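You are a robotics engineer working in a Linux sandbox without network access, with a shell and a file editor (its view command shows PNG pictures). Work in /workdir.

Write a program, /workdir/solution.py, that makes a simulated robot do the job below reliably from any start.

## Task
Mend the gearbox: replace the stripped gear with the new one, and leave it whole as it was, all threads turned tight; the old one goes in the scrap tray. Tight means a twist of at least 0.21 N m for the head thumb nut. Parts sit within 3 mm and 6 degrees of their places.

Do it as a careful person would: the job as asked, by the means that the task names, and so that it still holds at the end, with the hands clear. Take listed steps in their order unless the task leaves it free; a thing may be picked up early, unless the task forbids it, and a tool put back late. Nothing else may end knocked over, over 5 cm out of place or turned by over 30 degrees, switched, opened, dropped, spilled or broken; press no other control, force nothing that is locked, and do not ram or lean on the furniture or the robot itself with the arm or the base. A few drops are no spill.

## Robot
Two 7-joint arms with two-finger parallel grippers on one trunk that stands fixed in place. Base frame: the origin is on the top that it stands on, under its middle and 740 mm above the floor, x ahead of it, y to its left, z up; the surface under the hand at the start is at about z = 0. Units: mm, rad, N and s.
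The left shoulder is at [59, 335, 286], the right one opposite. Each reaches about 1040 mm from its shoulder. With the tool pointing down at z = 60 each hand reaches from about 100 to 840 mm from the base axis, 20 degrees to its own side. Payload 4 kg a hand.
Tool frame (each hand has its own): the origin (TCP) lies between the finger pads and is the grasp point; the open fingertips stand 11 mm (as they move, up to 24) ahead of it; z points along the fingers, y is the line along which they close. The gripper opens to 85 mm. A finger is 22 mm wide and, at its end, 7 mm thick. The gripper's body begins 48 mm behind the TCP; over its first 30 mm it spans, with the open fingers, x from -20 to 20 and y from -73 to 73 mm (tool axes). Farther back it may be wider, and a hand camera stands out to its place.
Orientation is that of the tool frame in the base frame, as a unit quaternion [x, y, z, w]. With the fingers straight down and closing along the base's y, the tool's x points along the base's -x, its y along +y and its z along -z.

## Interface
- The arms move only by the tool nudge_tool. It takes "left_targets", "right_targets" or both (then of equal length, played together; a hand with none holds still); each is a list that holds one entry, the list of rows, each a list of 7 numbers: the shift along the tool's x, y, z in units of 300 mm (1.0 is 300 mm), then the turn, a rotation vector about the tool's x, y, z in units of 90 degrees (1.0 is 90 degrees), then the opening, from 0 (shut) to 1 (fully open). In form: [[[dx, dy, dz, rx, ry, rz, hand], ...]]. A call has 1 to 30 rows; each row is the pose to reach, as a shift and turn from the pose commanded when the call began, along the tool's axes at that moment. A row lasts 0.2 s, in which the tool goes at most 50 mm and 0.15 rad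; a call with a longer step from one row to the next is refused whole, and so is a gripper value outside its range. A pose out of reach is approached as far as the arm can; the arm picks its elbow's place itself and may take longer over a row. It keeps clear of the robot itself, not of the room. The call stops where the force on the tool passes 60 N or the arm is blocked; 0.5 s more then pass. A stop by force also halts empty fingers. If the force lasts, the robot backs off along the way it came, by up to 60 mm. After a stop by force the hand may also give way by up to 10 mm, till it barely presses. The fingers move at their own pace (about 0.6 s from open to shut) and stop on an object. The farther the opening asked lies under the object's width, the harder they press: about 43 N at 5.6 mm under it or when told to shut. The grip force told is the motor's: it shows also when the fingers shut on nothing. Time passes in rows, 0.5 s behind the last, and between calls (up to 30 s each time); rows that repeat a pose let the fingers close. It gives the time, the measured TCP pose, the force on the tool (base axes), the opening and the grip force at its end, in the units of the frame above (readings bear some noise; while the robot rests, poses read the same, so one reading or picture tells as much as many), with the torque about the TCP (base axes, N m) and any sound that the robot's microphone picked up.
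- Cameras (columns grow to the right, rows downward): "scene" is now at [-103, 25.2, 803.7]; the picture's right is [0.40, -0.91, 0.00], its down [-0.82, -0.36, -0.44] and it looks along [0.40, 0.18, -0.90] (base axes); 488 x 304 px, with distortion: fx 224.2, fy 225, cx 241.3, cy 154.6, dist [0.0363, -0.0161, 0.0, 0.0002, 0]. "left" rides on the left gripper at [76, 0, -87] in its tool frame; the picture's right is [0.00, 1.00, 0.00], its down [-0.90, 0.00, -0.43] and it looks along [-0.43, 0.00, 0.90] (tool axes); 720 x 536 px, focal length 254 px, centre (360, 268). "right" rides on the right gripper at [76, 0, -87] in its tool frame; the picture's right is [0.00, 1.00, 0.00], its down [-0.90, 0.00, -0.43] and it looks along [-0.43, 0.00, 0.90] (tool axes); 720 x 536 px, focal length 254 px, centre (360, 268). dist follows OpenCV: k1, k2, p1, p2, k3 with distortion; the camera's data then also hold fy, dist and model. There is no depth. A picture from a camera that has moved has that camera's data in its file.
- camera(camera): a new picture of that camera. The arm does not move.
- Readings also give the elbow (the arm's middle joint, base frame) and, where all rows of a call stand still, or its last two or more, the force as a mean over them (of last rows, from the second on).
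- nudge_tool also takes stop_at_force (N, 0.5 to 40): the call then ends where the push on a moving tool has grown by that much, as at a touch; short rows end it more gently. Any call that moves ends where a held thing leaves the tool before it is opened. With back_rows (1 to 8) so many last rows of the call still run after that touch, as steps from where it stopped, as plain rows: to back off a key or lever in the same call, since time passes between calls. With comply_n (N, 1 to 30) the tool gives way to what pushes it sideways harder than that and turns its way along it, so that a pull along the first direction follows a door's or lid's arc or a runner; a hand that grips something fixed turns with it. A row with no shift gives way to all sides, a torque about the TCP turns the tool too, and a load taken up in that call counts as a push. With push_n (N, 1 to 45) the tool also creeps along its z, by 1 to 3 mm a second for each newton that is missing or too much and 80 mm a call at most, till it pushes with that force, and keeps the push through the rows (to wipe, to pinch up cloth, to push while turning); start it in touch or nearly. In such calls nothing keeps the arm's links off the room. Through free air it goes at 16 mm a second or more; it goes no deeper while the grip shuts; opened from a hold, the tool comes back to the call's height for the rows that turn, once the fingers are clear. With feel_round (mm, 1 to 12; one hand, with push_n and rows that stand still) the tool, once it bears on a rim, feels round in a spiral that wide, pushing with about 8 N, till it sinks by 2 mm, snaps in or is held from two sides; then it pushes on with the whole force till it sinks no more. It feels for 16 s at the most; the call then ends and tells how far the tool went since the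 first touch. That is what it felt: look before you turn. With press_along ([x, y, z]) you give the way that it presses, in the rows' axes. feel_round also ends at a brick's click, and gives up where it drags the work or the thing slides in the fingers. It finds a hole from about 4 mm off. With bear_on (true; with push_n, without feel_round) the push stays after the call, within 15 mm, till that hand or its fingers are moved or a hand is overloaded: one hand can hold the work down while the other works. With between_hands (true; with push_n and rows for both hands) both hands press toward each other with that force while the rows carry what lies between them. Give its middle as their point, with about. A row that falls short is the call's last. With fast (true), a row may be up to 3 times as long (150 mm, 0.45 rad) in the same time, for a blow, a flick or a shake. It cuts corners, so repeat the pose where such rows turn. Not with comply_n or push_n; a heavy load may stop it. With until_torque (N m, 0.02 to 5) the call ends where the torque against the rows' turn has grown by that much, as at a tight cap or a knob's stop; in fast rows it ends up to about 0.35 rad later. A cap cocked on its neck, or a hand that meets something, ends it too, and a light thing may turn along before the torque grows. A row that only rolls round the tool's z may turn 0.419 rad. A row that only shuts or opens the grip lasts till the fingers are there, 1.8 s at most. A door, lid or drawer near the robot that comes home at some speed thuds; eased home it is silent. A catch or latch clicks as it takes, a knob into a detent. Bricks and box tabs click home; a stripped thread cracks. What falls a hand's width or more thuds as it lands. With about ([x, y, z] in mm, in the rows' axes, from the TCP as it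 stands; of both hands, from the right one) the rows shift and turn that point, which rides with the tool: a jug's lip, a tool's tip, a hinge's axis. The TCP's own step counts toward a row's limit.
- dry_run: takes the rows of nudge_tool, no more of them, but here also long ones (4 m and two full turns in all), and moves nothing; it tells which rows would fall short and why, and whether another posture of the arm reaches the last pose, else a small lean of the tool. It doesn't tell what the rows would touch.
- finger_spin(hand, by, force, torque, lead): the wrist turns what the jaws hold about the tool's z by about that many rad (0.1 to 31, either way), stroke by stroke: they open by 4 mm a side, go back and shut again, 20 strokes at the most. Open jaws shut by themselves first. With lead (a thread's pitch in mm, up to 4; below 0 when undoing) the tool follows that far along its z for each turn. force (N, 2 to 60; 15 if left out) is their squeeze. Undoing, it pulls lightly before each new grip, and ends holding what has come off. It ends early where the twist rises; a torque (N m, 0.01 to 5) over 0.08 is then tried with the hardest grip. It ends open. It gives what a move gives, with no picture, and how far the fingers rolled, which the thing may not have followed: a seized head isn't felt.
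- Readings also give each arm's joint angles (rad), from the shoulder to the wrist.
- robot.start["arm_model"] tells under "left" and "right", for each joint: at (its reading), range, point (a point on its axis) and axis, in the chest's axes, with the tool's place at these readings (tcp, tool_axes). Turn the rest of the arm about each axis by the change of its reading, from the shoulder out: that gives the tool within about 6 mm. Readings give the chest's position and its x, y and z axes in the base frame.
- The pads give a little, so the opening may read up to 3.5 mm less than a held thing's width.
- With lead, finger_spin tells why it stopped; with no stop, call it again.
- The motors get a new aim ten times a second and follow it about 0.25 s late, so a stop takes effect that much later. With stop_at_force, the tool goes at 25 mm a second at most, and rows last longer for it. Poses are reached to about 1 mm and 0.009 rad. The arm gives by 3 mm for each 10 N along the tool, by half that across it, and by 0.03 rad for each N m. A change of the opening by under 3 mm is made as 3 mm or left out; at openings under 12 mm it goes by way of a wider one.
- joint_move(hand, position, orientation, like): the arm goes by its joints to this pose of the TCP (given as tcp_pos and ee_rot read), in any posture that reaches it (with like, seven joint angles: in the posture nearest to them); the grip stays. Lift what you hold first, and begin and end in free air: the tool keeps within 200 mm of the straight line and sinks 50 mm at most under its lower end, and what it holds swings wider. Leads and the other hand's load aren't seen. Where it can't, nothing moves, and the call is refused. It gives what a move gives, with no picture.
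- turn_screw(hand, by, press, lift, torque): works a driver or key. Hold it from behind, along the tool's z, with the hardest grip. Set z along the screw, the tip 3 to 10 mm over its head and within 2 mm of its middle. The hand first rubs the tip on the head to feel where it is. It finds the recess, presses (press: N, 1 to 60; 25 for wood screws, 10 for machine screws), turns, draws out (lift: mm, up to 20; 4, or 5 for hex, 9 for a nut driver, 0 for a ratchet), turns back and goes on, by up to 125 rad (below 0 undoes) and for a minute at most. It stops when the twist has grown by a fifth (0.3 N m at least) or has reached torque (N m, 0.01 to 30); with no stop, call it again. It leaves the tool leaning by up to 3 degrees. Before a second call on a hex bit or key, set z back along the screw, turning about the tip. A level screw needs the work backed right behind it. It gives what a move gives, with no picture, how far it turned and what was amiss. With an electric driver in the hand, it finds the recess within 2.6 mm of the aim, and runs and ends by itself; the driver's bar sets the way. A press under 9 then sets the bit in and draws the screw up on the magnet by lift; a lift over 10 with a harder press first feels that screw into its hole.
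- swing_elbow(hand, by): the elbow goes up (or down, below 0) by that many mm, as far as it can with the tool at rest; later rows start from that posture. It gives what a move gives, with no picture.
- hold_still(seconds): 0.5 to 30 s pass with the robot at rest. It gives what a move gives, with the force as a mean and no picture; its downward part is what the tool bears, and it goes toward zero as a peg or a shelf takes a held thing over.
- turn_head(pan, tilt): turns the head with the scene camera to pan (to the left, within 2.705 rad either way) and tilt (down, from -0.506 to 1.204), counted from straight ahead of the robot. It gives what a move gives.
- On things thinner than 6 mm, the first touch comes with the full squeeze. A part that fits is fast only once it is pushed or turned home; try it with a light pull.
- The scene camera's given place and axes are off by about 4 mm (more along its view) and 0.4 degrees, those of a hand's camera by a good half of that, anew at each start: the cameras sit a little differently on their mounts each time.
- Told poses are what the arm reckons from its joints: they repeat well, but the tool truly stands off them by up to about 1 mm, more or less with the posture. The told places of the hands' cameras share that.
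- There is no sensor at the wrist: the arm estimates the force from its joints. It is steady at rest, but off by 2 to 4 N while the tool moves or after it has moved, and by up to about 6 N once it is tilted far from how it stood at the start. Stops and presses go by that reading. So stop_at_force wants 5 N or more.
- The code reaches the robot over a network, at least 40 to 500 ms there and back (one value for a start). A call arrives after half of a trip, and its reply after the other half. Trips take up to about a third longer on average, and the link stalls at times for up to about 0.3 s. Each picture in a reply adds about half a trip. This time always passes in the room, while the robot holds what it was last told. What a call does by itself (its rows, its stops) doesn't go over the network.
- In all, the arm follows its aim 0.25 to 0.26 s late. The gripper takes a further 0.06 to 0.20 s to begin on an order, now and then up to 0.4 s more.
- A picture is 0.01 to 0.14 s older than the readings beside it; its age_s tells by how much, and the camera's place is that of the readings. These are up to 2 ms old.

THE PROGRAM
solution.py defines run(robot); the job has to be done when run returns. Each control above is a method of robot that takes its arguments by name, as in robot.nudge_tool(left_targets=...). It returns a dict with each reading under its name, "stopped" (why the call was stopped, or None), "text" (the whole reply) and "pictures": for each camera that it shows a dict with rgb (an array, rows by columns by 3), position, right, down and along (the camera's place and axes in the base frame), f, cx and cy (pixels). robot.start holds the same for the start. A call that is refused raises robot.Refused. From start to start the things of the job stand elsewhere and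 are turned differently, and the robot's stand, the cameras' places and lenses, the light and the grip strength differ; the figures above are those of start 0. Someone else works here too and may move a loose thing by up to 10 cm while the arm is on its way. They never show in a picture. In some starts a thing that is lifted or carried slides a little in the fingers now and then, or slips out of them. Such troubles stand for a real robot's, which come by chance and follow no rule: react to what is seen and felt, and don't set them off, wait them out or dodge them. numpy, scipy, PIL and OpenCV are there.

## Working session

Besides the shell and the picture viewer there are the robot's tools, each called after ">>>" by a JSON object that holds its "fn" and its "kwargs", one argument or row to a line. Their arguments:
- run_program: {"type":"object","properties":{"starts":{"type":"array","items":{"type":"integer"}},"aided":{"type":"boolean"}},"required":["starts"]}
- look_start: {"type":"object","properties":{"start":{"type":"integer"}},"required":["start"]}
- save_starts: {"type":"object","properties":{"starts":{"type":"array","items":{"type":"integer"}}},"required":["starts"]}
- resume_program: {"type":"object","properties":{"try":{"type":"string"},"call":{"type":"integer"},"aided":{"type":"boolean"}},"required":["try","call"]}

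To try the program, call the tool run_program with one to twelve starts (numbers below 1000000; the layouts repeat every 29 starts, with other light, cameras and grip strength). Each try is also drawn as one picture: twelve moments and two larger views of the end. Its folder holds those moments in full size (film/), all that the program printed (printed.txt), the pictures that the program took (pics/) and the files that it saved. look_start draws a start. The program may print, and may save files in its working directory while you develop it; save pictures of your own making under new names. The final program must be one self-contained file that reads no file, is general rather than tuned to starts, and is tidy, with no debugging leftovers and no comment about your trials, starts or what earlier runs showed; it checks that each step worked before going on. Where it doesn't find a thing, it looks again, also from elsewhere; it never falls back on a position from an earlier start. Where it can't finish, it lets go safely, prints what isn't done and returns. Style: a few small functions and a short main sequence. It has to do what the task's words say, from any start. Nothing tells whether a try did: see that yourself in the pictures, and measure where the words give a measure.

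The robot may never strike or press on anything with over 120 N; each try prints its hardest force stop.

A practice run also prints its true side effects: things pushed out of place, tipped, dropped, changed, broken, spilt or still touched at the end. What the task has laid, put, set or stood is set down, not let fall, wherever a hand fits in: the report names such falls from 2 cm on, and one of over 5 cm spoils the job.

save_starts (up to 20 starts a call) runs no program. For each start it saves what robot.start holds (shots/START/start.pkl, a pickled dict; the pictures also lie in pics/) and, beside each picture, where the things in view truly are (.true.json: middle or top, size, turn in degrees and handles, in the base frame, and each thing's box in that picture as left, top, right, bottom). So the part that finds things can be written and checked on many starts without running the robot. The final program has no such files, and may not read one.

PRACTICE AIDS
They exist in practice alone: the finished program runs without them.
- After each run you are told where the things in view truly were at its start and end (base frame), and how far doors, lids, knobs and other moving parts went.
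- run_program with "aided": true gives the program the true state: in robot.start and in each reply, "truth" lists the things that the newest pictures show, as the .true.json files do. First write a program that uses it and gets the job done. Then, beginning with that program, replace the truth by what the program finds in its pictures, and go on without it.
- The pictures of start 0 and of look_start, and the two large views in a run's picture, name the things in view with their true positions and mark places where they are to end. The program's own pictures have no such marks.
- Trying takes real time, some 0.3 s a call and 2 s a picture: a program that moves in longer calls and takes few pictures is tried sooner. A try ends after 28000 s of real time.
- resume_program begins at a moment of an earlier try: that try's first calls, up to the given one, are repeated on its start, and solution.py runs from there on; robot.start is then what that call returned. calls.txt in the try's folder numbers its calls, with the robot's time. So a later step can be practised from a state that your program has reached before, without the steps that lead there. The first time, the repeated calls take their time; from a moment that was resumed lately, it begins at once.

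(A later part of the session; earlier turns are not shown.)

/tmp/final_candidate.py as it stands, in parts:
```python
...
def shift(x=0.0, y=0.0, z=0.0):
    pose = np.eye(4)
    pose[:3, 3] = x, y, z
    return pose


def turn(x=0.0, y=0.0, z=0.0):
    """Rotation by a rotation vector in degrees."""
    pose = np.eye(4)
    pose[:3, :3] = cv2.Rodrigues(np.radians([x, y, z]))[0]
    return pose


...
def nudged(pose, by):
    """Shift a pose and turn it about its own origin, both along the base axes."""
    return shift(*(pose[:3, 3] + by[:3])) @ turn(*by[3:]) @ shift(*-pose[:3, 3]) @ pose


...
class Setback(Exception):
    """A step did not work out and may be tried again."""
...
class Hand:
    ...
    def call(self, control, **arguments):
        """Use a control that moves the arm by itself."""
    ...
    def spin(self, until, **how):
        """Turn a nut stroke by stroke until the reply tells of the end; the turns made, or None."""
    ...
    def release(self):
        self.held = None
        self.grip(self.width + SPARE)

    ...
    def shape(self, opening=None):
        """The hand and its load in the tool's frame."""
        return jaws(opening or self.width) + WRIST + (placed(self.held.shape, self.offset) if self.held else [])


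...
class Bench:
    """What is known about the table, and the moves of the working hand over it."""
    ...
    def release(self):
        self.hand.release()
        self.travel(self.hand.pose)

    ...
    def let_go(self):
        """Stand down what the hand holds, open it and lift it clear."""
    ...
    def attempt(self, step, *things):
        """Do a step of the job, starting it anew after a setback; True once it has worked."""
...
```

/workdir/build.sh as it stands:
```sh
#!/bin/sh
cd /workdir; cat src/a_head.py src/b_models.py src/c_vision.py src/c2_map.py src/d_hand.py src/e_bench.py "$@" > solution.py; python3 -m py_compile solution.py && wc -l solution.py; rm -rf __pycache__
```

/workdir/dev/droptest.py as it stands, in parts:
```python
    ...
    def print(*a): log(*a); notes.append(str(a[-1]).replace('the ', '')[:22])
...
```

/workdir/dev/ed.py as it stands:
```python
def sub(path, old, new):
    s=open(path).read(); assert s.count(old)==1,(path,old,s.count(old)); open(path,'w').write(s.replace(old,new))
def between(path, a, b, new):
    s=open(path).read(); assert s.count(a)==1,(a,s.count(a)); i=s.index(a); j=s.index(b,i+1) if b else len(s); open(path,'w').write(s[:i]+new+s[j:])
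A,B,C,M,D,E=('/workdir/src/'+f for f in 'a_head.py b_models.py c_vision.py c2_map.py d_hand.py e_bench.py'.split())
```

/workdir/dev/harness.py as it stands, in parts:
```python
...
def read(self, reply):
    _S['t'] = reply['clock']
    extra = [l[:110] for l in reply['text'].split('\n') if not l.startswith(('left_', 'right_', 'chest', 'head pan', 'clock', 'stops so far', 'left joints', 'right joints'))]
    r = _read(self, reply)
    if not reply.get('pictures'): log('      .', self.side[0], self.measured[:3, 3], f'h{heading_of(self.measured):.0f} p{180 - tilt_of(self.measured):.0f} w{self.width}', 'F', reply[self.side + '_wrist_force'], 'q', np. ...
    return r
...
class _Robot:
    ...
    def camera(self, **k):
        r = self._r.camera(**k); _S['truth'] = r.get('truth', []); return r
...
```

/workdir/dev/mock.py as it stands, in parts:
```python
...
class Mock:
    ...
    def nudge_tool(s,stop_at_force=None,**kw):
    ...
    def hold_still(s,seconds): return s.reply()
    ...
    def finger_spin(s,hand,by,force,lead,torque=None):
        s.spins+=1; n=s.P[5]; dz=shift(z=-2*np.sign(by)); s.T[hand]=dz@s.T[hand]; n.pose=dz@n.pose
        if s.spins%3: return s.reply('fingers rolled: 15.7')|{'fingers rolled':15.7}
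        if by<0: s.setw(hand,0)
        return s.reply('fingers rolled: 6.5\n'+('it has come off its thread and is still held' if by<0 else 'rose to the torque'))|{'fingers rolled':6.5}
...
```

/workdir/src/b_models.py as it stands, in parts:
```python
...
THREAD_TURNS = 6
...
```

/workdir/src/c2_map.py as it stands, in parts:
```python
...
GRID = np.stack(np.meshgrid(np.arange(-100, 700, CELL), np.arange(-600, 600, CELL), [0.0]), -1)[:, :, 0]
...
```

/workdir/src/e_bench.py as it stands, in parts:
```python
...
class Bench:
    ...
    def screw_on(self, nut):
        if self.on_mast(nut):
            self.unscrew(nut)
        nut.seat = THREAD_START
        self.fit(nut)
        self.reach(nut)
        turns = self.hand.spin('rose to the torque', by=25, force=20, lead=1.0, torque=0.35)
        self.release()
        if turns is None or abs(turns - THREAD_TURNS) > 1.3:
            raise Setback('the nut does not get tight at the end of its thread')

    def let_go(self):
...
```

```bash
cd /workdir; sed -n 18,24p runs/028_start90/calls.txt; cat > solution.py <<'EOF'
import numpy as np
from scipy.spatial.transform import Rotation
def run(robot):
    def meas(tag, n=20):
        rs = [robot.hold_still(seconds=0.5) for _ in range(n)]
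        r = rs[-1]; t = np.array([x['left_wrist_torque'][2] for x in rs])
        R = Rotation.from_quat(r['left_ee_rot']).as_matrix()
        tr = [x['yaw'] for x in robot.camera(camera='left').get('truth', []) if 'nut' in x['name']]
        print(tag, '%.1f' % np.degrees(np.arctan2(R[1,0], R[0,0])), 'w', r['left_gripper_width'], 'Tz %.2f +- %.2f' % (t.mean(), t.std() / n ** .5), tr)
    def roll(deg, o):
        r = robot.nudge_tool(left_targets=[[[0,0,0,0,0,deg/90,o]]])
        extra = [l[:110] for l in r['text'].split('\n') if not l.startswith(('left_', 'right_', 'chest', 'head pan', 'clock', 'stops so far', 'left joints', 'right joints'))]
        if extra: print(extra)
    meas('open', 2)
    roll(0, 0); meas('shut')
    for k in range(12):
        roll(-3, 0); meas(f'undo {k}')
    for k in range(16):
        roll(3, 0); meas(f'tighten {k}')
EOF
```

```text
18 46.6 s nudge_tool
19 51.4 s nudge_tool
20 51.6 s camera
21 52.8 s nudge_tool
22 54.5 s nudge_tool
23 126.0 s finger_spin
24 198.1 s finger_spin
```

>>> {"fn": "resume_program", "kwargs": {
  "try": "028_start90",
  "call": 22,
  "aided": true
}}

```text
start 90: the program ran to its end; ended at 809 s after 641 calls; force stops 0; side effects: rotor nut is still touched; picture: runs/033_start90/film.png
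truly, at the start (base frame, mm): new gear middle [166.0, -13.0, 12.0], turned 51.0 degrees; bearing block middle [315.0, -90.0, 62.0], turned -90.0 degrees; swash plate middle [310.0, -90.0, 91.0], turned -90.0 degrees; rotor head middle [315.0, -90.0, 115.0], turned -90.0 degrees; head thumb nut middle [315.0, -90.0, 136.0], turned -90.0 degrees; stripped gear middle [315.0, -90.0, 44.0], turned -90.0 degrees; scrap tray top [219.0, 324.0, 4.0], turned -64.0 degrees; leaflet middle [512.0, -36.0, 133.0], turned -84.0 degrees; scrap tray middle [219.0, 324.0, 13.0], turned -64.0 degrees; blue tool box lid middle [623.0, -445.0, 270.0], turned to -0.0 degrees (shut 0.0, open 100.0)
truly, at the end (base frame, mm): new gear middle [166.0, -13.0, 12.0], turned 51.0 degrees; bearing block middle [315.0, -90.0, 62.0], turned -90.0 degrees; swash plate middle [310.0, -90.0, 91.0], turned -90.0 degrees; rotor head middle [315.0, -90.0, 115.0], turned -90.0 degrees; head thumb nut middle [315.0, -90.0, 136.0], turned -96.0 degrees; stripped gear middle [315.0, -90.0, 44.0], turned -90.0 degrees; scrap tray top [219.0, 324.0, 4.0], turned -64.0 degrees; leaflet middle [512.0, -36.0, 133.0], turned -84.0 degrees; blue tool box lid middle [623.0, -445.0, 270.0], turned to -0.0 degrees (shut 0.0, open 100.0); folded orange t-shirt middle [320.0, -473.0, 31.0], turned -89.0 degrees; folded orange t-shirt middle [328.0, -468.0, 10.0], turned -91.0 degrees; blue tool box middle [631.0, -448.0, 115.0], turned 65.0 degrees; scrap tray middle [219.0, 324.0, 13.0], turned -64.0 degrees
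truly, parts that move: blue tool box lid turns from 0 (shut) to 100 (open) degrees: -0 at the start, -0 to -0 on the way, -0 at the end
open -89.8 w 42.8 Tz 0.05 +- 0.00 [-90.0]
shut -89.8 w 32.1 Tz 0.05 +- 0.01 [-90.0]
undo 0 -86.9 w 32.1 Tz 0.07 +- 0.00 [-87.0]
undo 1 -84.0 w 32.1 Tz 0.05 +- 0.00 [-84.0]
undo 2 -80.6 w 32.1 Tz 0.07 +- 0.00 [-81.0]
undo 3 -78.0 w 32.1 Tz 0.01 +- 0.00 [-78.0]
undo 4 -74.7 w 32.1 Tz -0.01 +- 0.00 [-75.0]
undo 5 -71.8 w 32.1 Tz -0.03 +- 0.00 [-72.0]
undo 6 -68.8 w 32.1 Tz 0.08 +- 0.00 [-69.0]
undo 7 -65.8 w 32.1 Tz 0.05 +- 0.00 [-66.0]
undo 8 -62.8 w 32.1 Tz 0.01 +- 0.00 [-63.0]
undo 9 -60.1 w 32.1 Tz 0.02 +- 0.00 [-61.0]
undo 10 -57.0 w 32.1 Tz -0.01 +- 0.00 [-58.0]
undo 11 -54.0 w 32.1 Tz 0.01 +- 0.00 [-54.0]
tighten 0 -56.5 w 32.1 Tz 0.03 +- 0.00 [-57.0]
tighten 1 -59.6 w 32.1 Tz 0.06 +- 0.00 [-60.0]
tighten 2 -63.0 w 32.1 Tz 0.04 +- 0.00 [-63.0]
tighten 3 -65.7 w 32.1 Tz -0.01 +- 0.00 [-66.0]
tighten 4 -68.7 w 32.1 Tz -0.06 +- 0.00 [-69.0]
tighten 5 -71.8 w 32.1 Tz -0.04 +- 0.00 [-72.0]
tighten 6 -74.5 w 32.1 Tz 0.01 +- 0.00 [-75.0]
tighten 7 -77.7 w 32.1 Tz -0.00 +- 0.00 [-78.0]
tighten 8 -81.0 w 32.1 Tz 0.07 +- 0.00 [-81.0]
tighten 9 -83.8 w 32.1 Tz 0.14 +- 0.00 [-84.0]
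tighten 10 -86.8 w 32.1 Tz 0.09 +- 0.00 [-87.0]
tighten 11 -89.8 w 32.1 Tz 0.07 +- 0.01 [-90.0]
tighten 12 -92.9 w 32.1 Tz 0.15 +- 0.01 [-92.0]
tighten 13 -95.8 w 32.1 Tz 0.15 +- 0.01 [-94.0]
tighten 14 -98.8 w 32.1 Tz 0.06 +- 0.01 [-97.0]
tighten 15 -101.8 w 31.6 Tz -0.05 +- 0.01 [-96.0]
```

```bash
cd /workdir; cat > solution.py <<'EOF'
import numpy as np
from scipy.spatial.transform import Rotation
def run(robot):
    def show(tag, r):
        R = Rotation.from_quat(r['left_ee_rot']).as_matrix()
        tr = [x['yaw'] for x in robot.camera(camera='left').get('truth', []) if 'nut' in x['name']]
        extra = [l[:110] for l in r['text'].split('\n') if not l.startswith(('left_', 'right_', 'chest', 'head pan', 'clock', 'stops so far', 'left joints', 'right joints'))]
        print(tag, r['clock'], '%.1f' % np.degrees(np.arctan2(R[1,0], R[0,0])), 'w', r['left_gripper_width'], tr, extra)
    show('start', robot.start)
    for T in (0.35, 0.35, 0.42, 0.5, 0.5, 0.6, 0.7, 0.85, 1.0, 1.5):
        show(T, robot.finger_spin(hand='left', by=2, force=20, lead=1.0, torque=T))
EOF
```

```text
(no output)
```

>>> {"fn": "resume_program", "kwargs": {
  "try": "028_start90",
  "call": 215,
  "aided": true
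}}

```text
start 90: the program ran to its end; ended at 1000 s after 21 calls; force stops 0; side effects: none; picture: runs/034_start90/film.png
truly, at the start (base frame, mm): new gear middle [166.0, -13.0, 12.0], turned 51.0 degrees; bearing block middle [315.0, -90.0, 62.0], turned -90.0 degrees; swash plate middle [310.0, -90.0, 91.0], turned -90.0 degrees; rotor head middle [315.0, -90.0, 115.0], turned -90.0 degrees; head thumb nut middle [315.0, -90.0, 136.0], turned -90.0 degrees; stripped gear middle [315.0, -90.0, 44.0], turned -90.0 degrees; scrap tray top [219.0, 324.0, 4.0], turned -64.0 degrees; leaflet middle [512.0, -36.0, 133.0], turned -84.0 degrees; scrap tray middle [219.0, 324.0, 13.0], turned -64.0 degrees; blue tool box lid middle [623.0, -445.0, 270.0], turned to -0.0 degrees (shut 0.0, open 100.0)
truly, at the end (base frame, mm): new gear middle [315.0, -90.0, 44.0], turned 156.0 degrees; bearing block middle [315.0, -91.0, 62.0], turned -90.0 degrees; swash plate middle [310.0, -90.0, 91.0], turned -89.0 degrees; rotor head middle [315.0, -90.0, 115.0], turned -91.0 degrees; head thumb nut middle [315.0, -90.0, 136.0], turned 50.0 degrees; stripped gear middle [216.0, 324.0, 16.0], turned -123.0 degrees; scrap tray top [219.0, 324.0, 4.0], turned -64.0 degrees; leaflet middle [512.0, -36.0, 133.0], turned -84.0 degrees; blue tool box lid middle [623.0, -445.0, 270.0], turned to -0.0 degrees (shut 0.0, open 100.0); folded orange t-shirt middle [320.0, -473.0, 31.0], turned -89.0 degrees; folded orange t-shirt middle [328.0, -468.0, 10.0], turned -91.0 degrees; blue tool box middle [631.0, -448.0, 115.0], turned 65.0 degrees
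truly, parts that move: blue tool box lid turns from 0 (shut) to 100 (open) degrees: -0 at the start, -0 to -0 on the way, -0 at the end
start 809.2 -91.3 w 47.6 [65.0] ['fingers rolled: 10.332', 'strokes: 6', 'stopped: the twist at the wrist rose to the torque asked for']
0.35 821.1 -100.5 w 44.8 [56.0] ['fingers rolled: 0.017', 'strokes: 2', 'stopped: the twist at the wrist rose to the torque asked for']
0.35 833.2 -105.3 w 44.8 [53.0] ['fingers rolled: 0.017', 'strokes: 2', 'stopped: the twist at the wrist rose to the torque asked for']
0.42 842.4 140.4 w 44.8 [53.0] ['fingers rolled: 2.007', 'strokes: 2']
0.5 862.2 119.3 w 47.6 [53.0] ['fingers rolled: 0.367', 'strokes: 2', 'stopped: the twist at the wrist rose to the torque asked for']
0.5 881.5 160.3 w 44.4 [53.0] ['fingers rolled: 0.192', 'strokes: 2', 'stopped: the twist at the wrist rose to the torque asked for']
0.6 898.2 108.1 w 45.2 [52.0] ['fingers rolled: 2.007', 'strokes: 2']
0.7 929.8 114.5 w 47.2 [51.0] ['fingers rolled: 2.007', 'strokes: 3']
0.85 953.2 122.0 w 45.2 [51.0] ['fingers rolled: 2.007', 'strokes: 2']
1.0 976.9 126.9 w 44.8 [51.0] ['fingers rolled: 2.007', 'strokes: 2']
1.5 999.3 135.3 w 46.8 [50.0] ['fingers rolled: 2.007', 'strokes: 3']
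```

```bash
cd /workdir; cat > solution.py <<'EOF'
import numpy as np
from scipy.spatial.transform import Rotation
def run(robot):
    def yaw():
        return [x['yaw'] for x in robot.camera(camera='left').get('truth', []) if 'nut' in x['name']]
    def show(tag, r):
        extra = [l[:30] for l in r['text'].split('\n') if not l.startswith(('left_', 'right_', 'chest', 'head pan', 'clock', 'stops so far', 'left joints', 'right joints'))]
        print(tag, 'w', r['left_gripper_width'], yaw(), extra)
    show('start', robot.start)
    for T in (0.35,) * 4:
        show(T, robot.finger_spin(hand='left', by=0.5, force=20, lead=1.0, torque=T))
    r = robot.nudge_tool(left_targets=[[[0,0,0,0,0,0,0]]]); print('grip', r['left_gripper_force'], r['left_gripper_width'])
    out = []
    for k in range(16):
        robot.nudge_tool(left_targets=[[[0,0,0,0,0,-3/90,0]]])
        t = np.array([robot.hold_still(seconds=0.5)['left_wrist_torque'][2] for _ in range(8)])
        out.append('%s %.2f/%.2f' % (yaw(), t.mean(), t.std()))
    print(' '.join(out))
EOF
for s in 91 95 96 97; do grep finger_spin runs/028_start$s/calls.txt | tail -1; done
```

```text
296 868.1 s finger_spin
215 804.0 s finger_spin
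215 771.9 s finger_spin
239 895.6 s finger_spin
```

>>> {"fn": "resume_program", "kwargs": {
  "try": "028_start95",
  "call": 215,
  "aided": true
}}

```text
start 95: the program ran to its end; ended at 1042 s after 170 calls; force stops 0; side effects: rotor nut is still touched; picture: runs/035_start95/film.png
truly, at the start (base frame, mm): new gear middle [234.0, 67.0, 12.0], turned 27.0 degrees; bearing block middle [265.0, -140.0, 62.0], turned -90.0 degrees; swash plate middle [260.0, -140.0, 91.0], turned -90.0 degrees; rotor head middle [265.0, -140.0, 115.0], turned -90.0 degrees; head thumb nut middle [265.0, -140.0, 136.0], turned -90.0 degrees; stripped gear middle [265.0, -140.0, 44.0], turned -90.0 degrees; scrap tray top [257.0, 293.0, 4.0], turned -110.0 degrees; blue tool box lid middle [573.0, -495.0, 270.0], turned to -0.0 degrees (shut 0.0, open 100.0); tail rotor middle [570.0, 75.0, 541.0], turned to -0.0 degrees (shut 0.0, open 360.0); leaflet middle [544.0, -91.0, 133.0], turned -96.0 degrees; blue tool box middle [581.0, -498.0, 115.0], turned 65.0 degrees; scrap tray middle [257.0, 293.0, 13.0], turned -110.0 degrees; folded orange t-shirt middle [270.0, -523.0, 31.0], turned -89.0 degrees; folded orange t-shirt middle [279.0, -518.0, 10.0], turned -91.0 degrees
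truly, at the end (base frame, mm): new gear middle [265.0, -140.0, 44.0], turned 103.0 degrees; bearing block middle [265.0, -140.0, 62.0], turned -90.0 degrees; swash plate middle [260.0, -140.0, 91.0], turned -89.0 degrees; rotor head middle [265.0, -140.0, 115.0], turned -88.0 degrees; head thumb nut middle [265.0, -140.0, 136.0], turned 2.0 degrees; stripped gear middle [257.0, 294.0, 16.0], turned -130.0 degrees; scrap tray top [257.0, 293.0, 4.0], turned -110.0 degrees; leaflet middle [544.0, -91.0, 133.0], turned -96.0 degrees; blue tool box lid middle [573.0, -495.0, 270.0], turned to -0.0 degrees (shut 0.0, open 100.0); folded orange t-shirt middle [270.0, -523.0, 31.0], turned -89.0 degrees; folded orange t-shirt middle [279.0, -518.0, 10.0], turned -91.0 degrees; blue tool box middle [581.0, -498.0, 115.0], turned 65.0 degrees
truly, parts that move: blue tool box lid turns from 0 (shut) to 100 (open) degrees: -0 at the start, -0 to -0 on the way, -0 at the end; tail rotor turns from 0 (shut) to 360 (open) degrees: -0 at the start, -0 to -0 on the way, -0 at the end
start w 44.9 [-38.0] ['fingers rolled: 9.652', 'strokes: 6', 'stopped: the twist at the wris']
0.35 w 44.9 [-42.0] ['fingers rolled: 0.017', 'strokes: 2', 'stopped: the twist at the wris']
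0.35 w 44.9 [-44.0] ['fingers rolled: 0.017', 'strokes: 2', 'stopped: the twist at the wris']
0.35 w 44.9 [-45.0] ['fingers rolled: 0.017', 'strokes: 2', 'stopped: the twist at the wris']
0.35 w 44.9 [-46.0] ['fingers rolled: 0.017', 'strokes: 2', 'stopped: the twist at the wris']
grip 31.3 29.6
[-44.0] -0.45/0.17 [-41.0] -0.39/0.15 [-38.0] -0.29/0.17 [-35.0] -0.06/0.15 [-32.0] -0.07/0.11 [-29.0] -0.12/0.08 [-25.0] -0.20/0.09 [-22.0] -0.05/0.12 [-20.0] -0.12/0.06 [-16.0] -0.15/0.03 [-13.0] -0.06/0.03 [-10.0] 0.02/0.02 [-7.0] -0.11/0.01 [-4.0] -0.15/0.01 [-1.0] 0.00/0.01 [2.0] 0.01/0.01
```

>>> {"fn": "resume_program", "kwargs": {
  "try": "028_start97",
  "call": 239,
  "aided": true
}}

```text
start 97: the program ran to its end; ended at 1154 s after 170 calls; force stops 0; side effects: rotor nut is still touched; picture: runs/036_start97/film.png
truly, at the start (base frame, mm): new gear middle [245.0, 86.0, 12.0], turned 96.0 degrees; bearing block middle [315.0, -90.0, 62.0], turned -90.0 degrees; swash plate middle [310.0, -90.0, 91.0], turned -90.0 degrees; rotor head middle [315.0, -90.0, 115.0], turned -90.0 degrees; head thumb nut middle [315.0, -90.0, 136.0], turned -90.0 degrees; stripped gear middle [315.0, -90.0, 44.0], turned -90.0 degrees; scrap tray top [299.0, 307.0, 4.0], turned 41.0 degrees; leaflet middle [530.0, -12.0, 133.0], turned -84.0 degrees; blue tool box lid middle [623.0, -445.0, 270.0], turned to -0.0 degrees (shut 0.0, open 100.0); tail rotor middle [620.0, 125.0, 541.0], turned to -0.0 degrees (shut 0.0, open 360.0); blue tool box middle [631.0, -448.0, 115.0], turned 65.0 degrees; scrap tray middle [299.0, 307.0, 13.0], turned 41.0 degrees; folded orange t-shirt middle [320.0, -473.0, 31.0], turned -89.0 degrees; folded orange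 t-shirt middle [328.0, -468.0, 10.0], turned -91.0 degrees
truly, at the end (base frame, mm): new gear middle [315.0, -90.0, 44.0], turned -174.0 degrees; bearing block middle [315.0, -90.0, 62.0], turned -90.0 degrees; swash plate middle [310.0, -91.0, 91.0], turned -88.0 degrees; rotor head middle [315.0, -90.0, 115.0], turned -89.0 degrees; head thumb nut middle [315.0, -90.0, 136.0], turned 99.0 degrees; stripped gear middle [296.0, 310.0, 16.0], turned -135.0 degrees; scrap tray top [299.0, 307.0, 4.0], turned 41.0 degrees; leaflet middle [530.0, -12.0, 133.0], turned -84.0 degrees; blue tool box lid middle [623.0, -445.0, 270.0], turned to -0.0 degrees (shut 0.0, open 100.0); folded orange t-shirt middle [320.0, -473.0, 31.0], turned -89.0 degrees; folded orange t-shirt middle [328.0, -468.0, 10.0], turned -91.0 degrees; scrap tray middle [299.0, 307.0, 13.0], turned 41.0 degrees; blue tool box middle [631.0, -448.0, 115.0], turned 65.0 degrees
truly, parts that move: blue tool box lid turns from 0 (shut) to 100 (open) degrees: -0 at the start, -0 to -0 on the way, -0 at the end; tail rotor turns from 0 (shut) to 360 (open) degrees: -0 at the start, -0 to -0 on the way, -0 at the end
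start w 47.6 [62.0] ['fingers rolled: 10.35', 'strokes: 6', 'stopped: the twist at the wris']
0.35 w 44.8 [59.0] ['fingers rolled: 0.017', 'strokes: 2', 'stopped: the twist at the wris']
0.35 w 44.8 [55.0] ['fingers rolled: 0.017', 'strokes: 2', 'stopped: the twist at the wris']
0.35 w 44.8 [54.0] ['fingers rolled: 0.017', 'strokes: 2', 'stopped: the twist at the wris']
0.35 w 44.8 [51.0] ['fingers rolled: 0.017', 'strokes: 2', 'stopped: the twist at the wris']
grip 40.5 29.6
[53.0] -0.35/0.16 [56.0] -0.39/0.16 [59.0] -0.41/0.20 [62.0] -0.38/0.15 [66.0] -0.18/0.09 [69.0] -0.15/0.11 [72.0] -0.10/0.10 [75.0] -0.17/0.09 [78.0] 0.03/0.07 [81.0] -0.04/0.05 [84.0] -0.18/0.04 [87.0] 0.05/0.01 [90.0] -0.10/0.02 [93.0] 0.01/0.01 [96.0] -0.12/0.01 [99.0] -0.06/0.01
```

```bash
cd /workdir; for f in runs/*/verbose.txt; do if grep -q -E "thumb nut .*tilt 1[6-8][0-9]" $f; then echo $f $(grep -c "rose to the torque" $f) $(grep -E "see thumb nut" $f | tail -1 | cut -c1-170); fi; done; cat dev/inject.py
```

```text
runs/027_start84/verbose.txt 0 493.4 see thumb nut True [ 253.8 -111.1 9.1] y3.0 t39 true [39.0, -216.0, 7.0] -14.0 tilt 180 ERR [217.6 101.9 7.2] -0.0
runs/027_start86/verbose.txt 0 340.1 see thumb nut True [ 263.8 -239.8 0. ] y14.7 t0 true [264.0, -240.0, 7.0] -10.0 tilt 180 ERR [-0.2 0.2 -0.5] 0.0
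runs/027_start87/verbose.txt 0 426.7 see thumb nut True [ 266.5 -241.6 0. ] y0.2 t0 true [266.0, -241.0, 7.0] -85.0 tilt 180 ERR [ 0.5 -0.6 -0.5] 0.0

# ---- fault injection: lets the part go in a few of the carries
_follow = Hand.follow
N_DROPS = 3
def follow(self, path, **options):
    if 'rng' not in _S:
        _S['rng'] = np.random.default_rng(int(abs(sum(self.robot.start['left_tcp_pos'])) * 10) + int(self.robot.start['pictures']['left']['rgb'].sum()) % 1000)
        _S['plan'] = set(_S['rng'].choice(12, N_DROPS, replace=False).tolist()); _S['carry'] = -1
    if self.held and self.opening == 0 and not options and len(path) > 8 and sys._getframe(1).f_code.co_name == 'travel':
        _S['carry'] += 1
        if _S['carry'] in _S['plan']:
            moving = [k for k in range(1, len(path) - 1) if np.abs(change(path[k - 1], path[k])[:3]).max() > 2]
            k = int(_S['rng'].choice(moving)); part = self.held; w = self.width
            first = max(0, k - 6)
            if first: _follow(self, path[:first])
            rows = self.rows(path[first:k + 2]); r = rows['left_targets'][0]
            for row in r[k - 1 - first:]: row[6] = (w + 12) / 85
            self.read(self.robot.nudge_tool(**rows)); self.pose = self.measured
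            at = (path[k] @ self.offset)[:3, 3]
            self.robot.hold_still(seconds=2)
            out = None
            for cam in ('scene', 'left', 'right'):
                self.robot.camera(camera=cam)
                out = out or next((t for t in _S['truth'] if t['name'].endswith(part.name) and 'centre' in t), None)
            print('DROP', part.name, 'from', at - _S['bench'].gearbox.pose[:3, 3], '->', out and (np.array(out['centre']) - _S['bench'].gearbox.pose[:3, 3], out['tilt']))
            self.width = w
            _follow(self, [self.pose])
            return _follow(self, path[k + 2:] or [self.pose])
    return _follow(self, path, **options)
Hand.follow = follow
```

```bash
cd /workdir; cat dev/droptest.py | head -50; grep -n -E "^ *[0-9.]+ [A-Z_]+ |DROP|Setback|box " runs/027_start86/verbose.txt | cut -c1-170 | head -60; awk '$2>335 && $2<346' runs/027_start86/calls.txt
```

```text
# ---- drop test: every part is dropped once in a random way and has to be stood up again
def _truth_of(robot, part):
    for cam in ('scene', 'left', 'right'):
        robot.camera(camera=cam)
        for t in _S['truth']:
            if t['name'].endswith(part.name) and 'centre' in t: return t
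def _where(bench, t): return t and f"{(np.array(t['centre']) - bench.gearbox.pose[:3, 3]).round().astype(int)} t{t['tilt']}"
def _drop(bench, part, rng):
    hand = bench.hand
    if hand.held is not part: bench.take_upright(part)
    bench.lift_off(part)
    for _ in range(300):
        a, r = np.radians(rng.uniform(110, 290)), rng.uniform(50, 190)
        if rng.random() < 0.25: tip = turn()
        elif rng.random() < 0.5 and part.period != 180: tip = turn(y=-rng.uniform(50, 100))
        else: tip = turn(x=rng.choice([-1, 1]) * rng.uniform(35, 70))
        goal = shift(*bench.gearbox.pose[:2, 3] + r * np.array([np.cos(a), np.sin(a)]), rng.uniform(60, 110)) @ turn(z=rng.uniform(0, 150)) @ tip @ hand.righted()
        if hand.strain(goal) < 60 and hand.reaches(bench.route(goal)): break
    bench.travel(goal); hand.held = None; hand.grip(85); part.lost = True
    bench.robot.hold_still(seconds=2)
def _recover(bench, part):
    bench.take_upright(part); bench.lay_aside(part)
def _run(robot):
    global print
    bench = Bench(robot); rng = np.random.default_rng(int(robot.start['pictures']['left']['rgb'].sum()))
    notes = []
    def print(*a): log(*a); notes.append(str(a[-1]).replace('the ', '')[:22])
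    if not (bench.attempt(bench.survey) and bench.attempt(bench.unscrew, bench.stack[-1])): return builtins.print(notes)
    for part in (*reversed(bench.built), bench.new):
        if not bench.attempt(lambda part: _drop(bench, part, rng), part): return builtins.print('no drop', part.name, notes)
        a = _where(bench, _truth_of(robot, part)); log('DROPPED', part.name, a); t = _S['t']; notes.clear()
        try: bench.let_go()
        except Setback: pass
        ok = bench.attempt(lambda part: _recover(bench, part), part)
        end = _truth_of(robot, part); log('RESULT', part.name, ok, _where(bench, end))
        builtins.print(part.name[:9], a, 'OK' if ok else 'FAIL', end and end['tilt'], f"{_S['t'] - t:.0f}s", *dict.fromkeys(notes))
        if not ok:
            try: bench.let_go()
            except Setback: pass
29:  45.0    box [314.2 -90.5   0. ] y-89.9 t0 mount [ 0.4 -0.3 -0.5 -0.1 -0.2  0.1]
30:  45.0 UNSCREW thumb nut
48: 285.8 DROPPED thumb nut [-99  -7   7] t180
53: 295.9 TAKE thumb nut
54: 295.9 SEARCH thumb nut
79: 329.0 LAY_ASIDE thumb nut
80: 329.0 TAKE thumb nut
92: 340.1 RESULT thumb nut True [ -50 -150    7] t180
93: 340.1 TAKE rotor head
106: 360.3 DROPPED rotor head [-97  40  15] t180
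111: 370.9 TAKE rotor head
112: 370.9 SEARCH rotor head
136: 416.2 LAY_ASIDE rotor head
137: 416.2 TAKE rotor head
147: 437.4 SEARCH rotor head
162: 462.0 TAKE rotor head
173: 488.8 LAY_ASIDE rotor head
174: 488.8 TAKE rotor head
182: 500.4 SEARCH rotor head
197: 521.9 TAKE rotor head
208: 547.1 LAY_ASIDE rotor head
209: 547.1 TAKE rotor head
217: 559.9 SEARCH rotor head
231: 578.1 TAKE rotor head
232: 578.1 Setback: the fingers cannot get at the rotor head
237: 598.3 TAKE rotor head
238: 598.3 SEARCH rotor head
253: 620.0 Setback: the fingers cannot get at the rotor head
258: 641.6 TAKE rotor head
259: 641.6 SEARCH rotor head
274: 662.8 Setback: the fingers cannot get at the rotor head
279: 683.7 TAKE rotor head
280: 683.7 SEARCH rotor head
295: 705.3 Setback: the fingers cannot get at the rotor head
300: 727.2 TAKE rotor head
301: 727.2 SEARCH rotor head
316: 748.9 Setback: the fingers cannot get at the rotor head
321: 770.1 TAKE rotor head
322: 770.1 SEARCH rotor head
337: 791.6 Setback: the fingers cannot get at the rotor head
338: 791.6 RESULT rotor head False [-191  -64   15] t90
343: 812.3 TAKE swash plate
357: 833.8 DROPPED swash plate [  10 -105    9] t0
362: 843.3 TAKE swash plate
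363: 843.3 SEARCH swash plate
389: 887.8 LAY_ASIDE swash plate
390: 887.8 TAKE swash plate
403: 901.4 RESULT swash plate True [ -81 -211    9] t0
404: 901.4 TAKE shaft collar
417: 926.6 DROPPED shaft collar [-127 -103    7] t0
422: 936.6 TAKE shaft collar
423: 936.6 SEARCH shaft collar
446: 964.9 Setback: the fingers met something on the way to the shaft collar
451: 973.2 TAKE shaft collar
452: 973.2 SEARCH shaft collar
476:1002.4 Setback: the fingers met something on the way to the shaft collar
481:1010.8 TAKE shaft collar
482:1010.8 SEARCH shaft collar
506:1040.3 Setback: the fingers met something on the way to the shaft collar
511:1049.0 TAKE shaft collar
60 336.3 s nudge_tool
61 337.5 s nudge_tool
62 338.4 s nudge_tool
63 340.1 s nudge_tool
64 340.4 s camera
65 340.9 s camera
66 341.2 s dry_run
67 342.1 s nudge_tool
```

```bash
cd /workdir; python3 - <<'EOF'
exec(open('/workdir/dev/ed.py').read())
sub(E, """        turns = self.hand.spin('rose to the torque', by=25, force=20, lead=1.0, torque=0.35)
        self.release()
        if turns is None or abs(turns - THREAD_TURNS) > 1.3:
            raise Setback('the nut does not get tight at the end of its thread')
""", """        tighten = dict(force=20, lead=1.0, torque=0.35)
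        turns = self.hand.spin('rose to the torque', by=25, **tighten)
        if turns is None or abs(turns - THREAD_TURNS) > 1.3:
            raise Setback('the nut does not get tight at the end of its thread')
        for _ in range(3):          # a jolt can end the turning short of the torque
            self.hand.call('finger_spin', by=0.5, **tighten)
        self.release()
""")
EOF
cat > dev/nuttest.py <<'EOF'

def _run(robot):
    start = dict(robot.hold_still(seconds=0.5))
    start['pictures'] = {k: robot.camera(camera=k)['pictures'][k] for k in ('left', 'right')}
    start['arm_model'] = {k: dict(point=[[60, y, -128], [59, y, 0]]) for k, y in (('left', 335), ('right', -335))}
    robot.start = start
    b = Bench(robot); _S['bench'] = b
    b.gearbox.pose = shift(314.2, -90.5) @ turn(z=-89.9); b.gearbox.lost = False
    b.hand.mount = nudged(np.eye(4), np.array([0.4, -0.3, -0.5, -0.1, -0.2, 0.1]))
    b.clutter = np.zeros(GRID.shape[:2], np.float32)
    for p in b.built: p.pose, p.lost = b.gearbox.pose @ shift(z=p.seat), False
    nut = b.stack[-1]; nut.pose = shift(264, -240)
    print(b.attempt(b.screw_on, nut))
    b.let_go(); robot.camera(camera='left'); print([t for t in _S['truth'] if 'nut' in t['name']])
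EOF
./build.sh dev/harness.py dev/nuttest.py
```

```text
1243 solution.py
```

>>> {"fn": "resume_program", "kwargs": {
  "try": "027_start86",
  "call": 63,
  "aided": true
}}

```text
start 86: the program ran to its end; ended at 1097 s after 284 calls; force stops 0; side effects: none; picture: runs/037_start86/film.png
truly, at the start (base frame, mm): new gear middle [293.0, 164.0, 12.0], turned 117.0 degrees; bearing block middle [315.0, -90.0, 62.0], turned -90.0 degrees; swash plate middle [310.0, -90.0, 91.0], turned -90.0 degrees; rotor head middle [315.0, -90.0, 115.0], turned -90.0 degrees; head thumb nut middle [315.0, -90.0, 136.0], turned -90.0 degrees; stripped gear middle [315.0, -90.0, 44.0], turned -90.0 degrees; scrap tray top [347.0, 352.0, 4.0], turned -86.0 degrees; tail rotor middle [620.0, 124.0, 541.0], turned to -0.0 degrees (shut 0.0, open 360.0); scrap tray middle [347.0, 352.0, 13.0], turned -86.0 degrees; leaflet middle [516.0, 8.0, 133.0], turned -82.0 degrees; blue tool box lid middle [623.0, -445.0, 270.0], turned to -0.0 degrees (shut 0.0, open 100.0)
truly, at the end (base frame, mm): new gear middle [293.0, 164.0, 12.0], turned 117.0 degrees; bearing block middle [315.0, -90.0, 62.0], turned -90.0 degrees; swash plate middle [310.0, -90.0, 91.0], turned -91.0 degrees; rotor head middle [315.0, -90.0, 115.0], turned -98.0 degrees; head thumb nut middle [204.0, -154.0, 7.0], turned -146.0 degrees; stripped gear middle [315.0, -90.0, 44.0], turned -90.0 degrees; scrap tray top [347.0, 352.0, 4.0], turned -86.0 degrees; blue tool box lid middle [623.0, -445.0, 270.0], turned to -0.0 degrees (shut 0.0, open 100.0); scrap tray middle [347.0, 352.0, 13.0], turned -86.0 degrees; tail rotor middle [620.0, 124.0, 541.0], turned to -0.0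 degrees (shut 0.0, open 360.0); folded orange t-shirt middle [320.0, -473.0, 31.0], turned -89.0 degrees; folded orange t-shirt middle [328.0, -468.0, 10.0], turned -91.0 degrees; blue tool box middle [631.0, -448.0, 115.0], turned 65.0 degrees; leaflet middle [606.0, -3.0, 133.0], turned -67.0 degrees
truly, parts that move: tail rotor turns from 0 (shut) to 360 (open) degrees: -0 at the start, -0 to -0 on the way, -0 at the end; blue tool box lid turns from 0 (shut) to 100 (open) degrees: -0 at the start, -0 to -0 on the way, -0 at the end
461 Setback: the nut does not get tight at the end of its thread
518 Setback: a pose was out of reach
785 Setback: the nut does not get tight at the end of its thread
819 Setback: a pose was out of reach
1014 Setback: the nut does not get tight at the end of its thread
1048 Setback: a pose was out of reach
1048 False
1097 [{'name': 'head thumb nut', 'centre': [204.0, -154.0, 7.0], 'size': [32.0, 32.0, 13.0], 'yaw': -146.0, 'tilt': 180, 'foot_top_z': [0.0, 13.0]}]
```

```bash
cd /workdir; grep -E "rolled|Setback|see thumb|lower|^ *[0-9.]+ [A-Z_]+" runs/037_start86/verbose.txt | sed -E 's/q \[[^]]*\]//' | cut -c1-230 | head -70
```

```text
 341.3 SCREW_ON thumb nut
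 341.3 FIT thumb nut
 341.3 TAKE thumb nut
 345.2    see thumb nut True [ 263.7 -239.9    0. ] y0.0 t0 true [264.0, -240.0, 7.0] -10.0 tilt 180 ERR [-0.3  0.1 -0.5] -0.0
 351.4 SLIDE_ON thumb nut
 356.8 LOWER
 358.5    lower -> -5.7
 361.4    see thumb nut True [314.2 -90.5 136. ] y-0.5 t0 true [315.0, -90.0, 136.0] -13.0 tilt 180 ERR [-0.8 -0.5  6.5] 0.0
 364.8    see thumb nut True [314.2 -90.5 136. ] y-0.5 t0 true [315.0, -90.0, 136.0] -13.0 tilt 180 ERR [-0.8 -0.5  6.5] 0.0
 431.9       . l [314.3 -90.  163.5] h-81 p1 w46.9 F [-1.8, 1.5, -0.2]  ['fingers rolled: 15.533', 'strokes: 6']
 447.8       . l [314.3 -89.7 166.7] h99 p0 w0.0 F [-0.7, -0.3, 1.0]  ['fingers rolled: 0.0', 'strokes: 0', 'stopped: the grip shut on nothing']
 450.0       . l [314.3 -89.7 166.7] h99 p0 w0.0 F [-0.8, -0.2, 0.7]  ['fingers rolled: 0.0', 'strokes: 0', 'stopped: the jaws are shut, and hold nothing']
 452.2       . l [314.3 -89.7 166.7] h99 p0 w0.0 F [-0.8, -0.2, 0.6]  ['fingers rolled: 0.0', 'strokes: 0', 'stopped: the jaws are shut, and hold nothing']
 454.5       . l [314.3 -89.7 166.7] h99 p0 w0.0 F [-0.7, -0.1, 0.7]  ['fingers rolled: 0.0', 'strokes: 0', 'stopped: the jaws are shut, and hold nothing']
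 456.7       . l [314.3 -89.7 166.7] h99 p0 w0.0 F [-0.5, -0.2, 0.6]  ['fingers rolled: 0.0', 'strokes: 0', 'stopped: the jaws are shut, and hold nothing']
 458.9       . l [314.3 -89.7 166.7] h99 p0 w0.0 F [-0.7, -0.2, 0.7]  ['fingers rolled: 0.0', 'strokes: 0', 'stopped: the jaws are shut, and hold nothing']
 461.2       . l [314.3 -89.7 166.7] h99 p0 w0.0 F [-0.7, 0.0, 0.7]  ['fingers rolled: 0.0', 'strokes: 0', 'stopped: the jaws are shut, and hold nothing']
 461.2 Setback: the nut does not get tight at the end of its thread
 461.2 LET_GO
 468.8 SCREW_ON thumb nut
 468.8 UNSCREW thumb nut
 468.8 SEARCH thumb nut
 500.4    see thumb nut True [314.2 -90.5 136. ] y-0.5 t0 true [315.0, -89.0, 136.0] 173.0 tilt 180 ERR [-0.8 -1.5  6.5] 0.0
 515.0       . l [313.8 -89.5 166.9] h-31 p0 w31.5 F [1.5, 0.3, -1.4]  ['fingers rolled: -4.189', 'strokes: 2', 'stopped: it has come off its thread and is still held']
 515.0 FIT thumb nut
 515.0 TAKE thumb nut
 515.0 SLIDE_ON thumb nut
 517.6 Setback: a pose was out of reach
 517.6 LET_GO
 517.6 LAY_ASIDE thumb nut
 517.6 TAKE thumb nut
 547.8 LOWER
 550.9    lower -> 3.7
 554.9    see thumb nut True [ 204.2 -152.6    0. ] y30.1 t0 true [204.0, -153.0, 7.0] 114.0 tilt 180 ERR [ 0.2  0.4 -0.5] -0.0
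 564.0 SEARCH thumb nut
 582.7 SCREW_ON thumb nut
 582.7 FIT thumb nut
 582.7 TAKE thumb nut
 589.1    see thumb nut True [ 203.3 -152.7    0. ] y-4.0 t0 true [204.0, -153.0, 7.0] 114.0 tilt 180 ERR [-0.7  0.3 -0.5] -0.0
 595.0 SLIDE_ON thumb nut
 600.2 LOWER
 602.1    lower -> -6.1
 605.0    see thumb nut True [314.2 -90.5 136. ] y-0.3 t0 true [315.0, -91.0, 136.0] 113.0 tilt 180 ERR [-0.8  0.5  6.5] 0.0
 608.3    see thumb nut True [314.2 -90.5 136. ] y-0.3 t0 true [315.0, -91.0, 136.0] 113.0 tilt 180 ERR [-0.8  0.5  6.5] 0.0
 674.2       . l [315.3 -90.4 164.3] h-80 p0 w44.8 F [-0.8, -1.2, 0.3]  ['fingers rolled: 15.533', 'strokes: 6']
 736.1       . l [314.8 -90.2 164.2] h-81 p1 w44.8 F [-1.7, -1.1, -0.8]  ['fingers rolled: 9.425', 'strokes: 4']
 773.9       . l [313.3 -91.  166.7] h99 p1 w0.0 F [-0.7, 1.1, -0.8]  ['fingers rolled: 3.142', 'strokes: 2', 'stopped: the grip shut on nothing']
 776.1       . l [313.3 -91.  166.7] h99 p1 w0.0 F [-0.8, 1.2, -0.9]  ['fingers rolled: 0.0', 'strokes: 0', 'stopped: the jaws are shut, and hold nothing']
 778.4       . l [313.3 -91.  166.7] h99 p1 w0.0 F [-0.6, 1.1, -0.8]  ['fingers rolled: 0.0', 'strokes: 0', 'stopped: the jaws are shut, and hold nothing']
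 780.6       . l [313.3 -91.  166.7] h99 p1 w0.0 F [-0.7, 1.2, -0.9]  ['fingers rolled: 0.0', 'strokes: 0', 'stopped: the jaws are shut, and hold nothing']
 782.8       . l [313.3 -91.  166.7] h99 p1 w0.0 F [-0.6, 1.2, -0.9]  ['fingers rolled: 0.0', 'strokes: 0', 'stopped: the jaws are shut, and hold nothing']
 785.0       . l [313.3 -91.  166.7] h99 p1 w0.0 F [-0.7, 1.2, -0.7]  ['fingers rolled: 0.0', 'strokes: 0', 'stopped: the jaws are shut, and hold nothing']
 785.0 Setback: the nut does not get tight at the end of its thread
 785.0 LET_GO
 792.6 SCREW_ON thumb nut
 792.6 UNSCREW thumb nut
 792.6 SEARCH thumb nut
 802.2    see thumb nut True [314.2 -90.5 136. ] y-0.3 t0 true [315.0, -90.0, 136.0] -67.0 tilt 180 ERR [-0.8 -0.5  6.5] 0.0
 816.7       . l [314.  -90.3 167.2] h-30 p0 w29.7 F [-1.4, -0.7, -2.4]  ['fingers rolled: -4.189', 'strokes: 2', 'stopped: it has come off its thread and is still held']
 816.7 FIT thumb nut
 816.7 TAKE thumb nut
 816.7 SLIDE_ON thumb nut
 819.2 Setback: a pose was out of reach
 819.2 LET_GO
 819.2 LAY_ASIDE thumb nut
 819.2 TAKE thumb nut
 852.6 SCREW_ON thumb nut
 852.6 FIT thumb nut
 852.6 TAKE thumb nut
 852.6 SEARCH thumb nut
```

View /workdir/runs/037_start86/film.png

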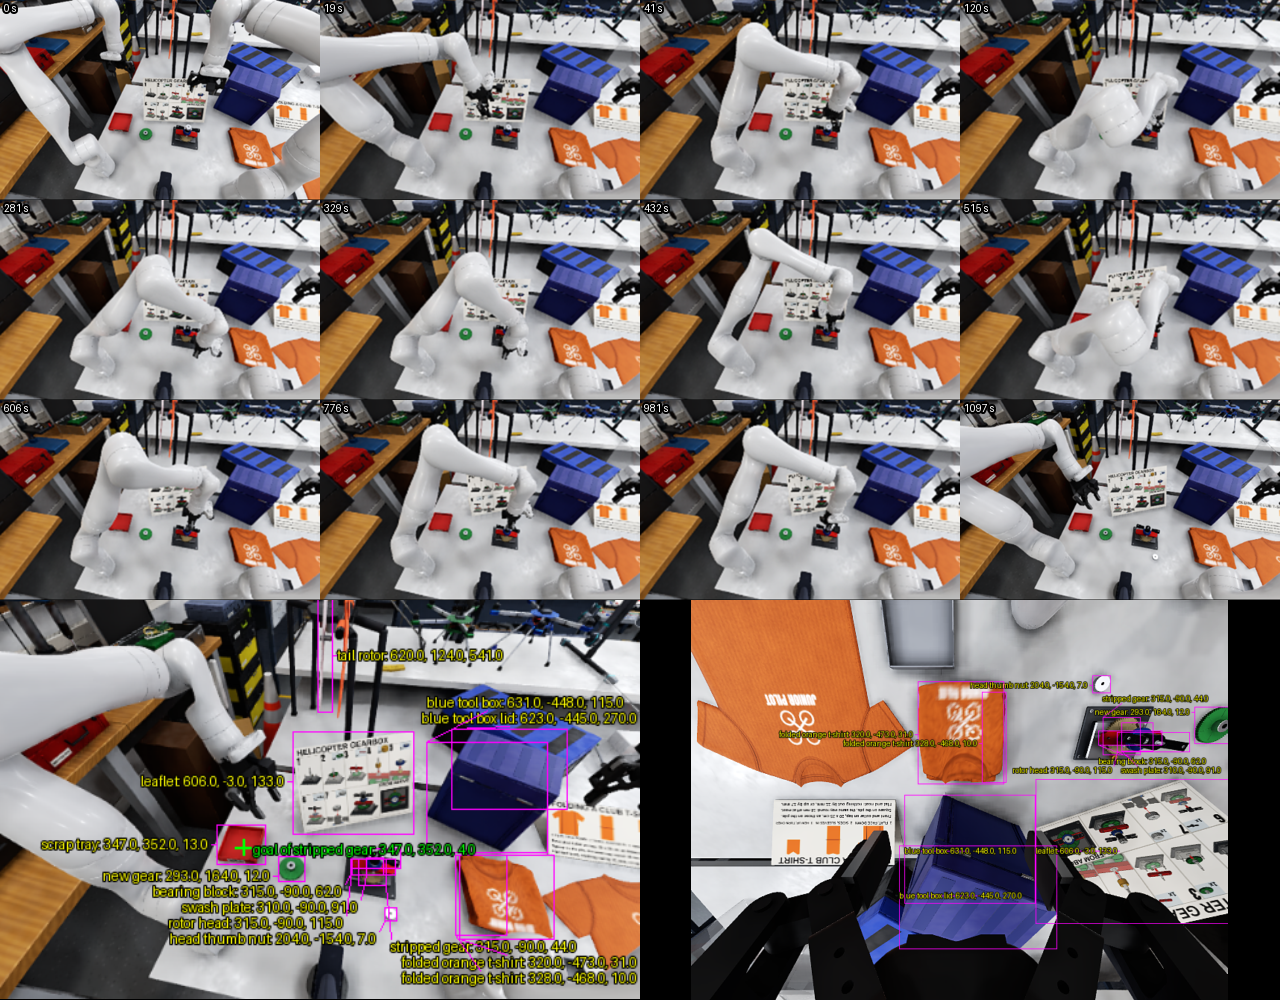

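```bash
cd /workdir; grep -E "see (shaft collar|bearing block|thumb nut) True.*tilt 1[6-8][0-9]" runs/*/verbose.txt | cut -c1-150 | awk -F: '!s[$1]++'; cat dev/logs.py; grep -h -B6 "lower ->" runs/028_*/verbose.txt | grep -E "SLIDE_ON|lower ->" | paste - - 2>/dev/null | head -0; for f in runs/028_*/verbose.txt runs/026_*/verbose.txt; do awk '/SLIDE_ON/{n=$3" "$4} /lower ->/{if(n){printf "%s:%s ", substr(n,1,5), $NF; n=""}} END{print ""}' $f; done
```

```text
runs/025_start63/verbose.txt: 617.9    see shaft collar True [ 265.2 -250.8    0. ] y-90.0 t0 true [265.0, -250.0, 7.0] -137.0 tilt 180 ERR [ 0.2 -0.8
runs/025_start66/verbose.txt: 424.5    see shaft collar True [ 276.7 -264.4    0. ] y-90.4 t0 true [277.0, -264.0, 7.0] -136.0 tilt 180 ERR [-0.3 -0.4
runs/027_start82/verbose.txt: 774.5    see bearing block True [195.5  -4.    0. ] y71.4 t0 true [197.0, -4.0, 6.0] -109.0 tilt 180 ERR [-1.5 -0.   0. 
runs/027_start83/verbose.txt:1747.9    see shaft collar True [ 141.1 -213.3    0. ] y0.0 t0 true [141.0, -213.0, 7.0] -145.0 tilt 180 ERR [ 0.1 -0.3  
runs/027_start84/verbose.txt: 297.3    see thumb nut True [ 316.9 -205.1   15.9] y7.7 t29 true [39.0, -216.0, 7.0] -14.0 tilt 180 ERR [280.8   9.9  14
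runs/027_start86/verbose.txt: 322.4    see thumb nut True [213.8 -97.6   0. ] y-0.5 t0 true [215.0, -97.0, 7.0] -24.0 tilt 180 ERR [-1.2 -0.6 -0.5] -0
runs/027_start87/verbose.txt: 426.7    see thumb nut True [ 266.5 -241.6    0. ] y0.2 t0 true [266.0, -241.0, 7.0] -85.0 tilt 180 ERR [ 0.5 -0.6 -0.5]
runs/029_start62/verbose.txt: 424.1    see bearing block True [ 433.3 -170.     0. ] y58.9 t0 true [434.0, -171.0, 6.0] -121.0 tilt 180 ERR [-0.7  1. 
runs/029_start66/verbose.txt: 448.8    see shaft collar True [ 168.7 -147.6    0. ] y-1.9 t0 true [169.0, -147.0, 7.0] 50.0 tilt 180 ERR [-0.3 -0.6  0
runs/037_start86/verbose.txt: 345.2    see thumb nut True [ 263.7 -239.9    0. ] y0.0 t0 true [264.0, -240.0, 7.0] -10.0 tilt 180 ERR [-0.3  0.1 -0.5]
import pickle,glob,numpy as np,cv2,sys,os
def load_src():
    S={}
    src=''.join(open('/workdir/src/'+f).read() for f in sorted(os.listdir('/workdir/src')) if f.endswith('.py'))
    exec(compile(src,'src','exec'),S); return S
def entries(pat):
    for f in sorted(glob.glob(f'/workdir/runs/{pat}/log.pkl')):
        L,cl=pickle.load(open(f,'rb'))
        for i,e in enumerate(L):
            e['run']=f.split('/')[-2]; e['i']=i; e['clutter']=cl; yield e
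def rgb(e): return cv2.imdecode(e['pic']['rgb'],1)
def view(S,e):
    p=dict(e['pic']); p['rgb']=rgb(e)
    return S['View'](p,e['mount'],S['placed'](S['jaws'](e['width']),e['tool']))
def truth(e,name):
    for t in e['truth']:
        if t['name'].endswith(name) and 'centre' in t: return t
def montage(tiles,n,path):
    h,w=tiles[0].shape[:2]; tiles=tiles+[np.zeros_like(tiles[0])]*(-len(tiles)%n)
    cv2.imwrite(path,np.vstack([np.hstack(tiles[i:i+n]) for i in range(0,len(tiles),n)])[...,::-1])
def crop(im,c,r,size,text=''):
    t=cv2.resize(cv2.getRectSubPix(im,(int(2*r),int(2*r)),(float(c[0]),float(c[1]))),(size,size),interpolation=cv2.INTER_CUBIC)
    cv2.putText(t,text,(2,10),0,0.35,(255,0,255),1); return t
HT = {'new gear': 23, 'stripped gear': 23, 'bearing block': 12, 'swash plate': 18, 'rotor head': 30, 'shaft collar': 14, 'thumb nut': 13, 'scrap tray': 26}
def things(S):
    return {t.name:t for t in [S['make_gear']('stripped gear','tan'),S['make_gear']('new gear','green'),*S['make_stack'](),S['Thing']('scrap tray',S['TRAY'],90)]}
def true_pose(S,e,name):
    t=truth(e,name)
    if t is None or t['tilt']>3: return None
    return S['shift'](*t['centre'])@S['turn'](z=t['yaw'])@S['shift'](0,5*(name=='swash plate'),-HT[name]/2)
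def bench_at(S,e):
    class H0:
        held=None
        def look(self): return view(S,e)
    b=S['Bench'].__new__(S['Bench']); b.hand=H0(); T=things(S); b.old,b.new,b.tray=T['stripped gear'],T['new gear'],T['scrap tray']
    b.stack=[T[n] for n in ('bearing block','shaft collar','swash plate','rotor head','thumb nut')]; b.built=[b.old,*b.stack]
    b.gearbox=T['gearbox']=S['Thing']('gearbox',S['PLATE'],360); b.clutter=e['clutter']
    for n,t in T.items():
        p,t.lost=e['state'][n]; t.pose=None if p is None else p.copy()
    if e['held']: b.hand.held=T[e['held']]
    return b,T
new g:0.6 beari:0.2 shaft:0.1 swash:0.4 rotor:-0.2 thumb:-0.6 
new g:0.1 beari:0.5 shaft:-0.3 shaft:-0.0 swash:0.1 rotor:-0.1 thumb:-0.6 
new g:1.2 beari:0.3 shaft:1.0 swash:0.3 rotor:-0.0 thumb:4.9 
new g:-0.2 beari:0.8 shaft:0.0 
new g:-0.4 beari:0.3 shaft:-0.9 swash:-0.3 rotor:-0.6 thumb:-1.2 
new g:1.1 beari:0.1 shaft:-0.2 swash:0.2 rotor:0.4 thumb:4.7 
new g:-2.6 beari:0.3 shaft:-1.8 swash:-1.7 rotor:-2.5 thumb:1.6 
new g:-0.2 beari:-0.4 shaft:-0.8 swash:0.2 rotor:-0.6 thumb:-0.4 
```

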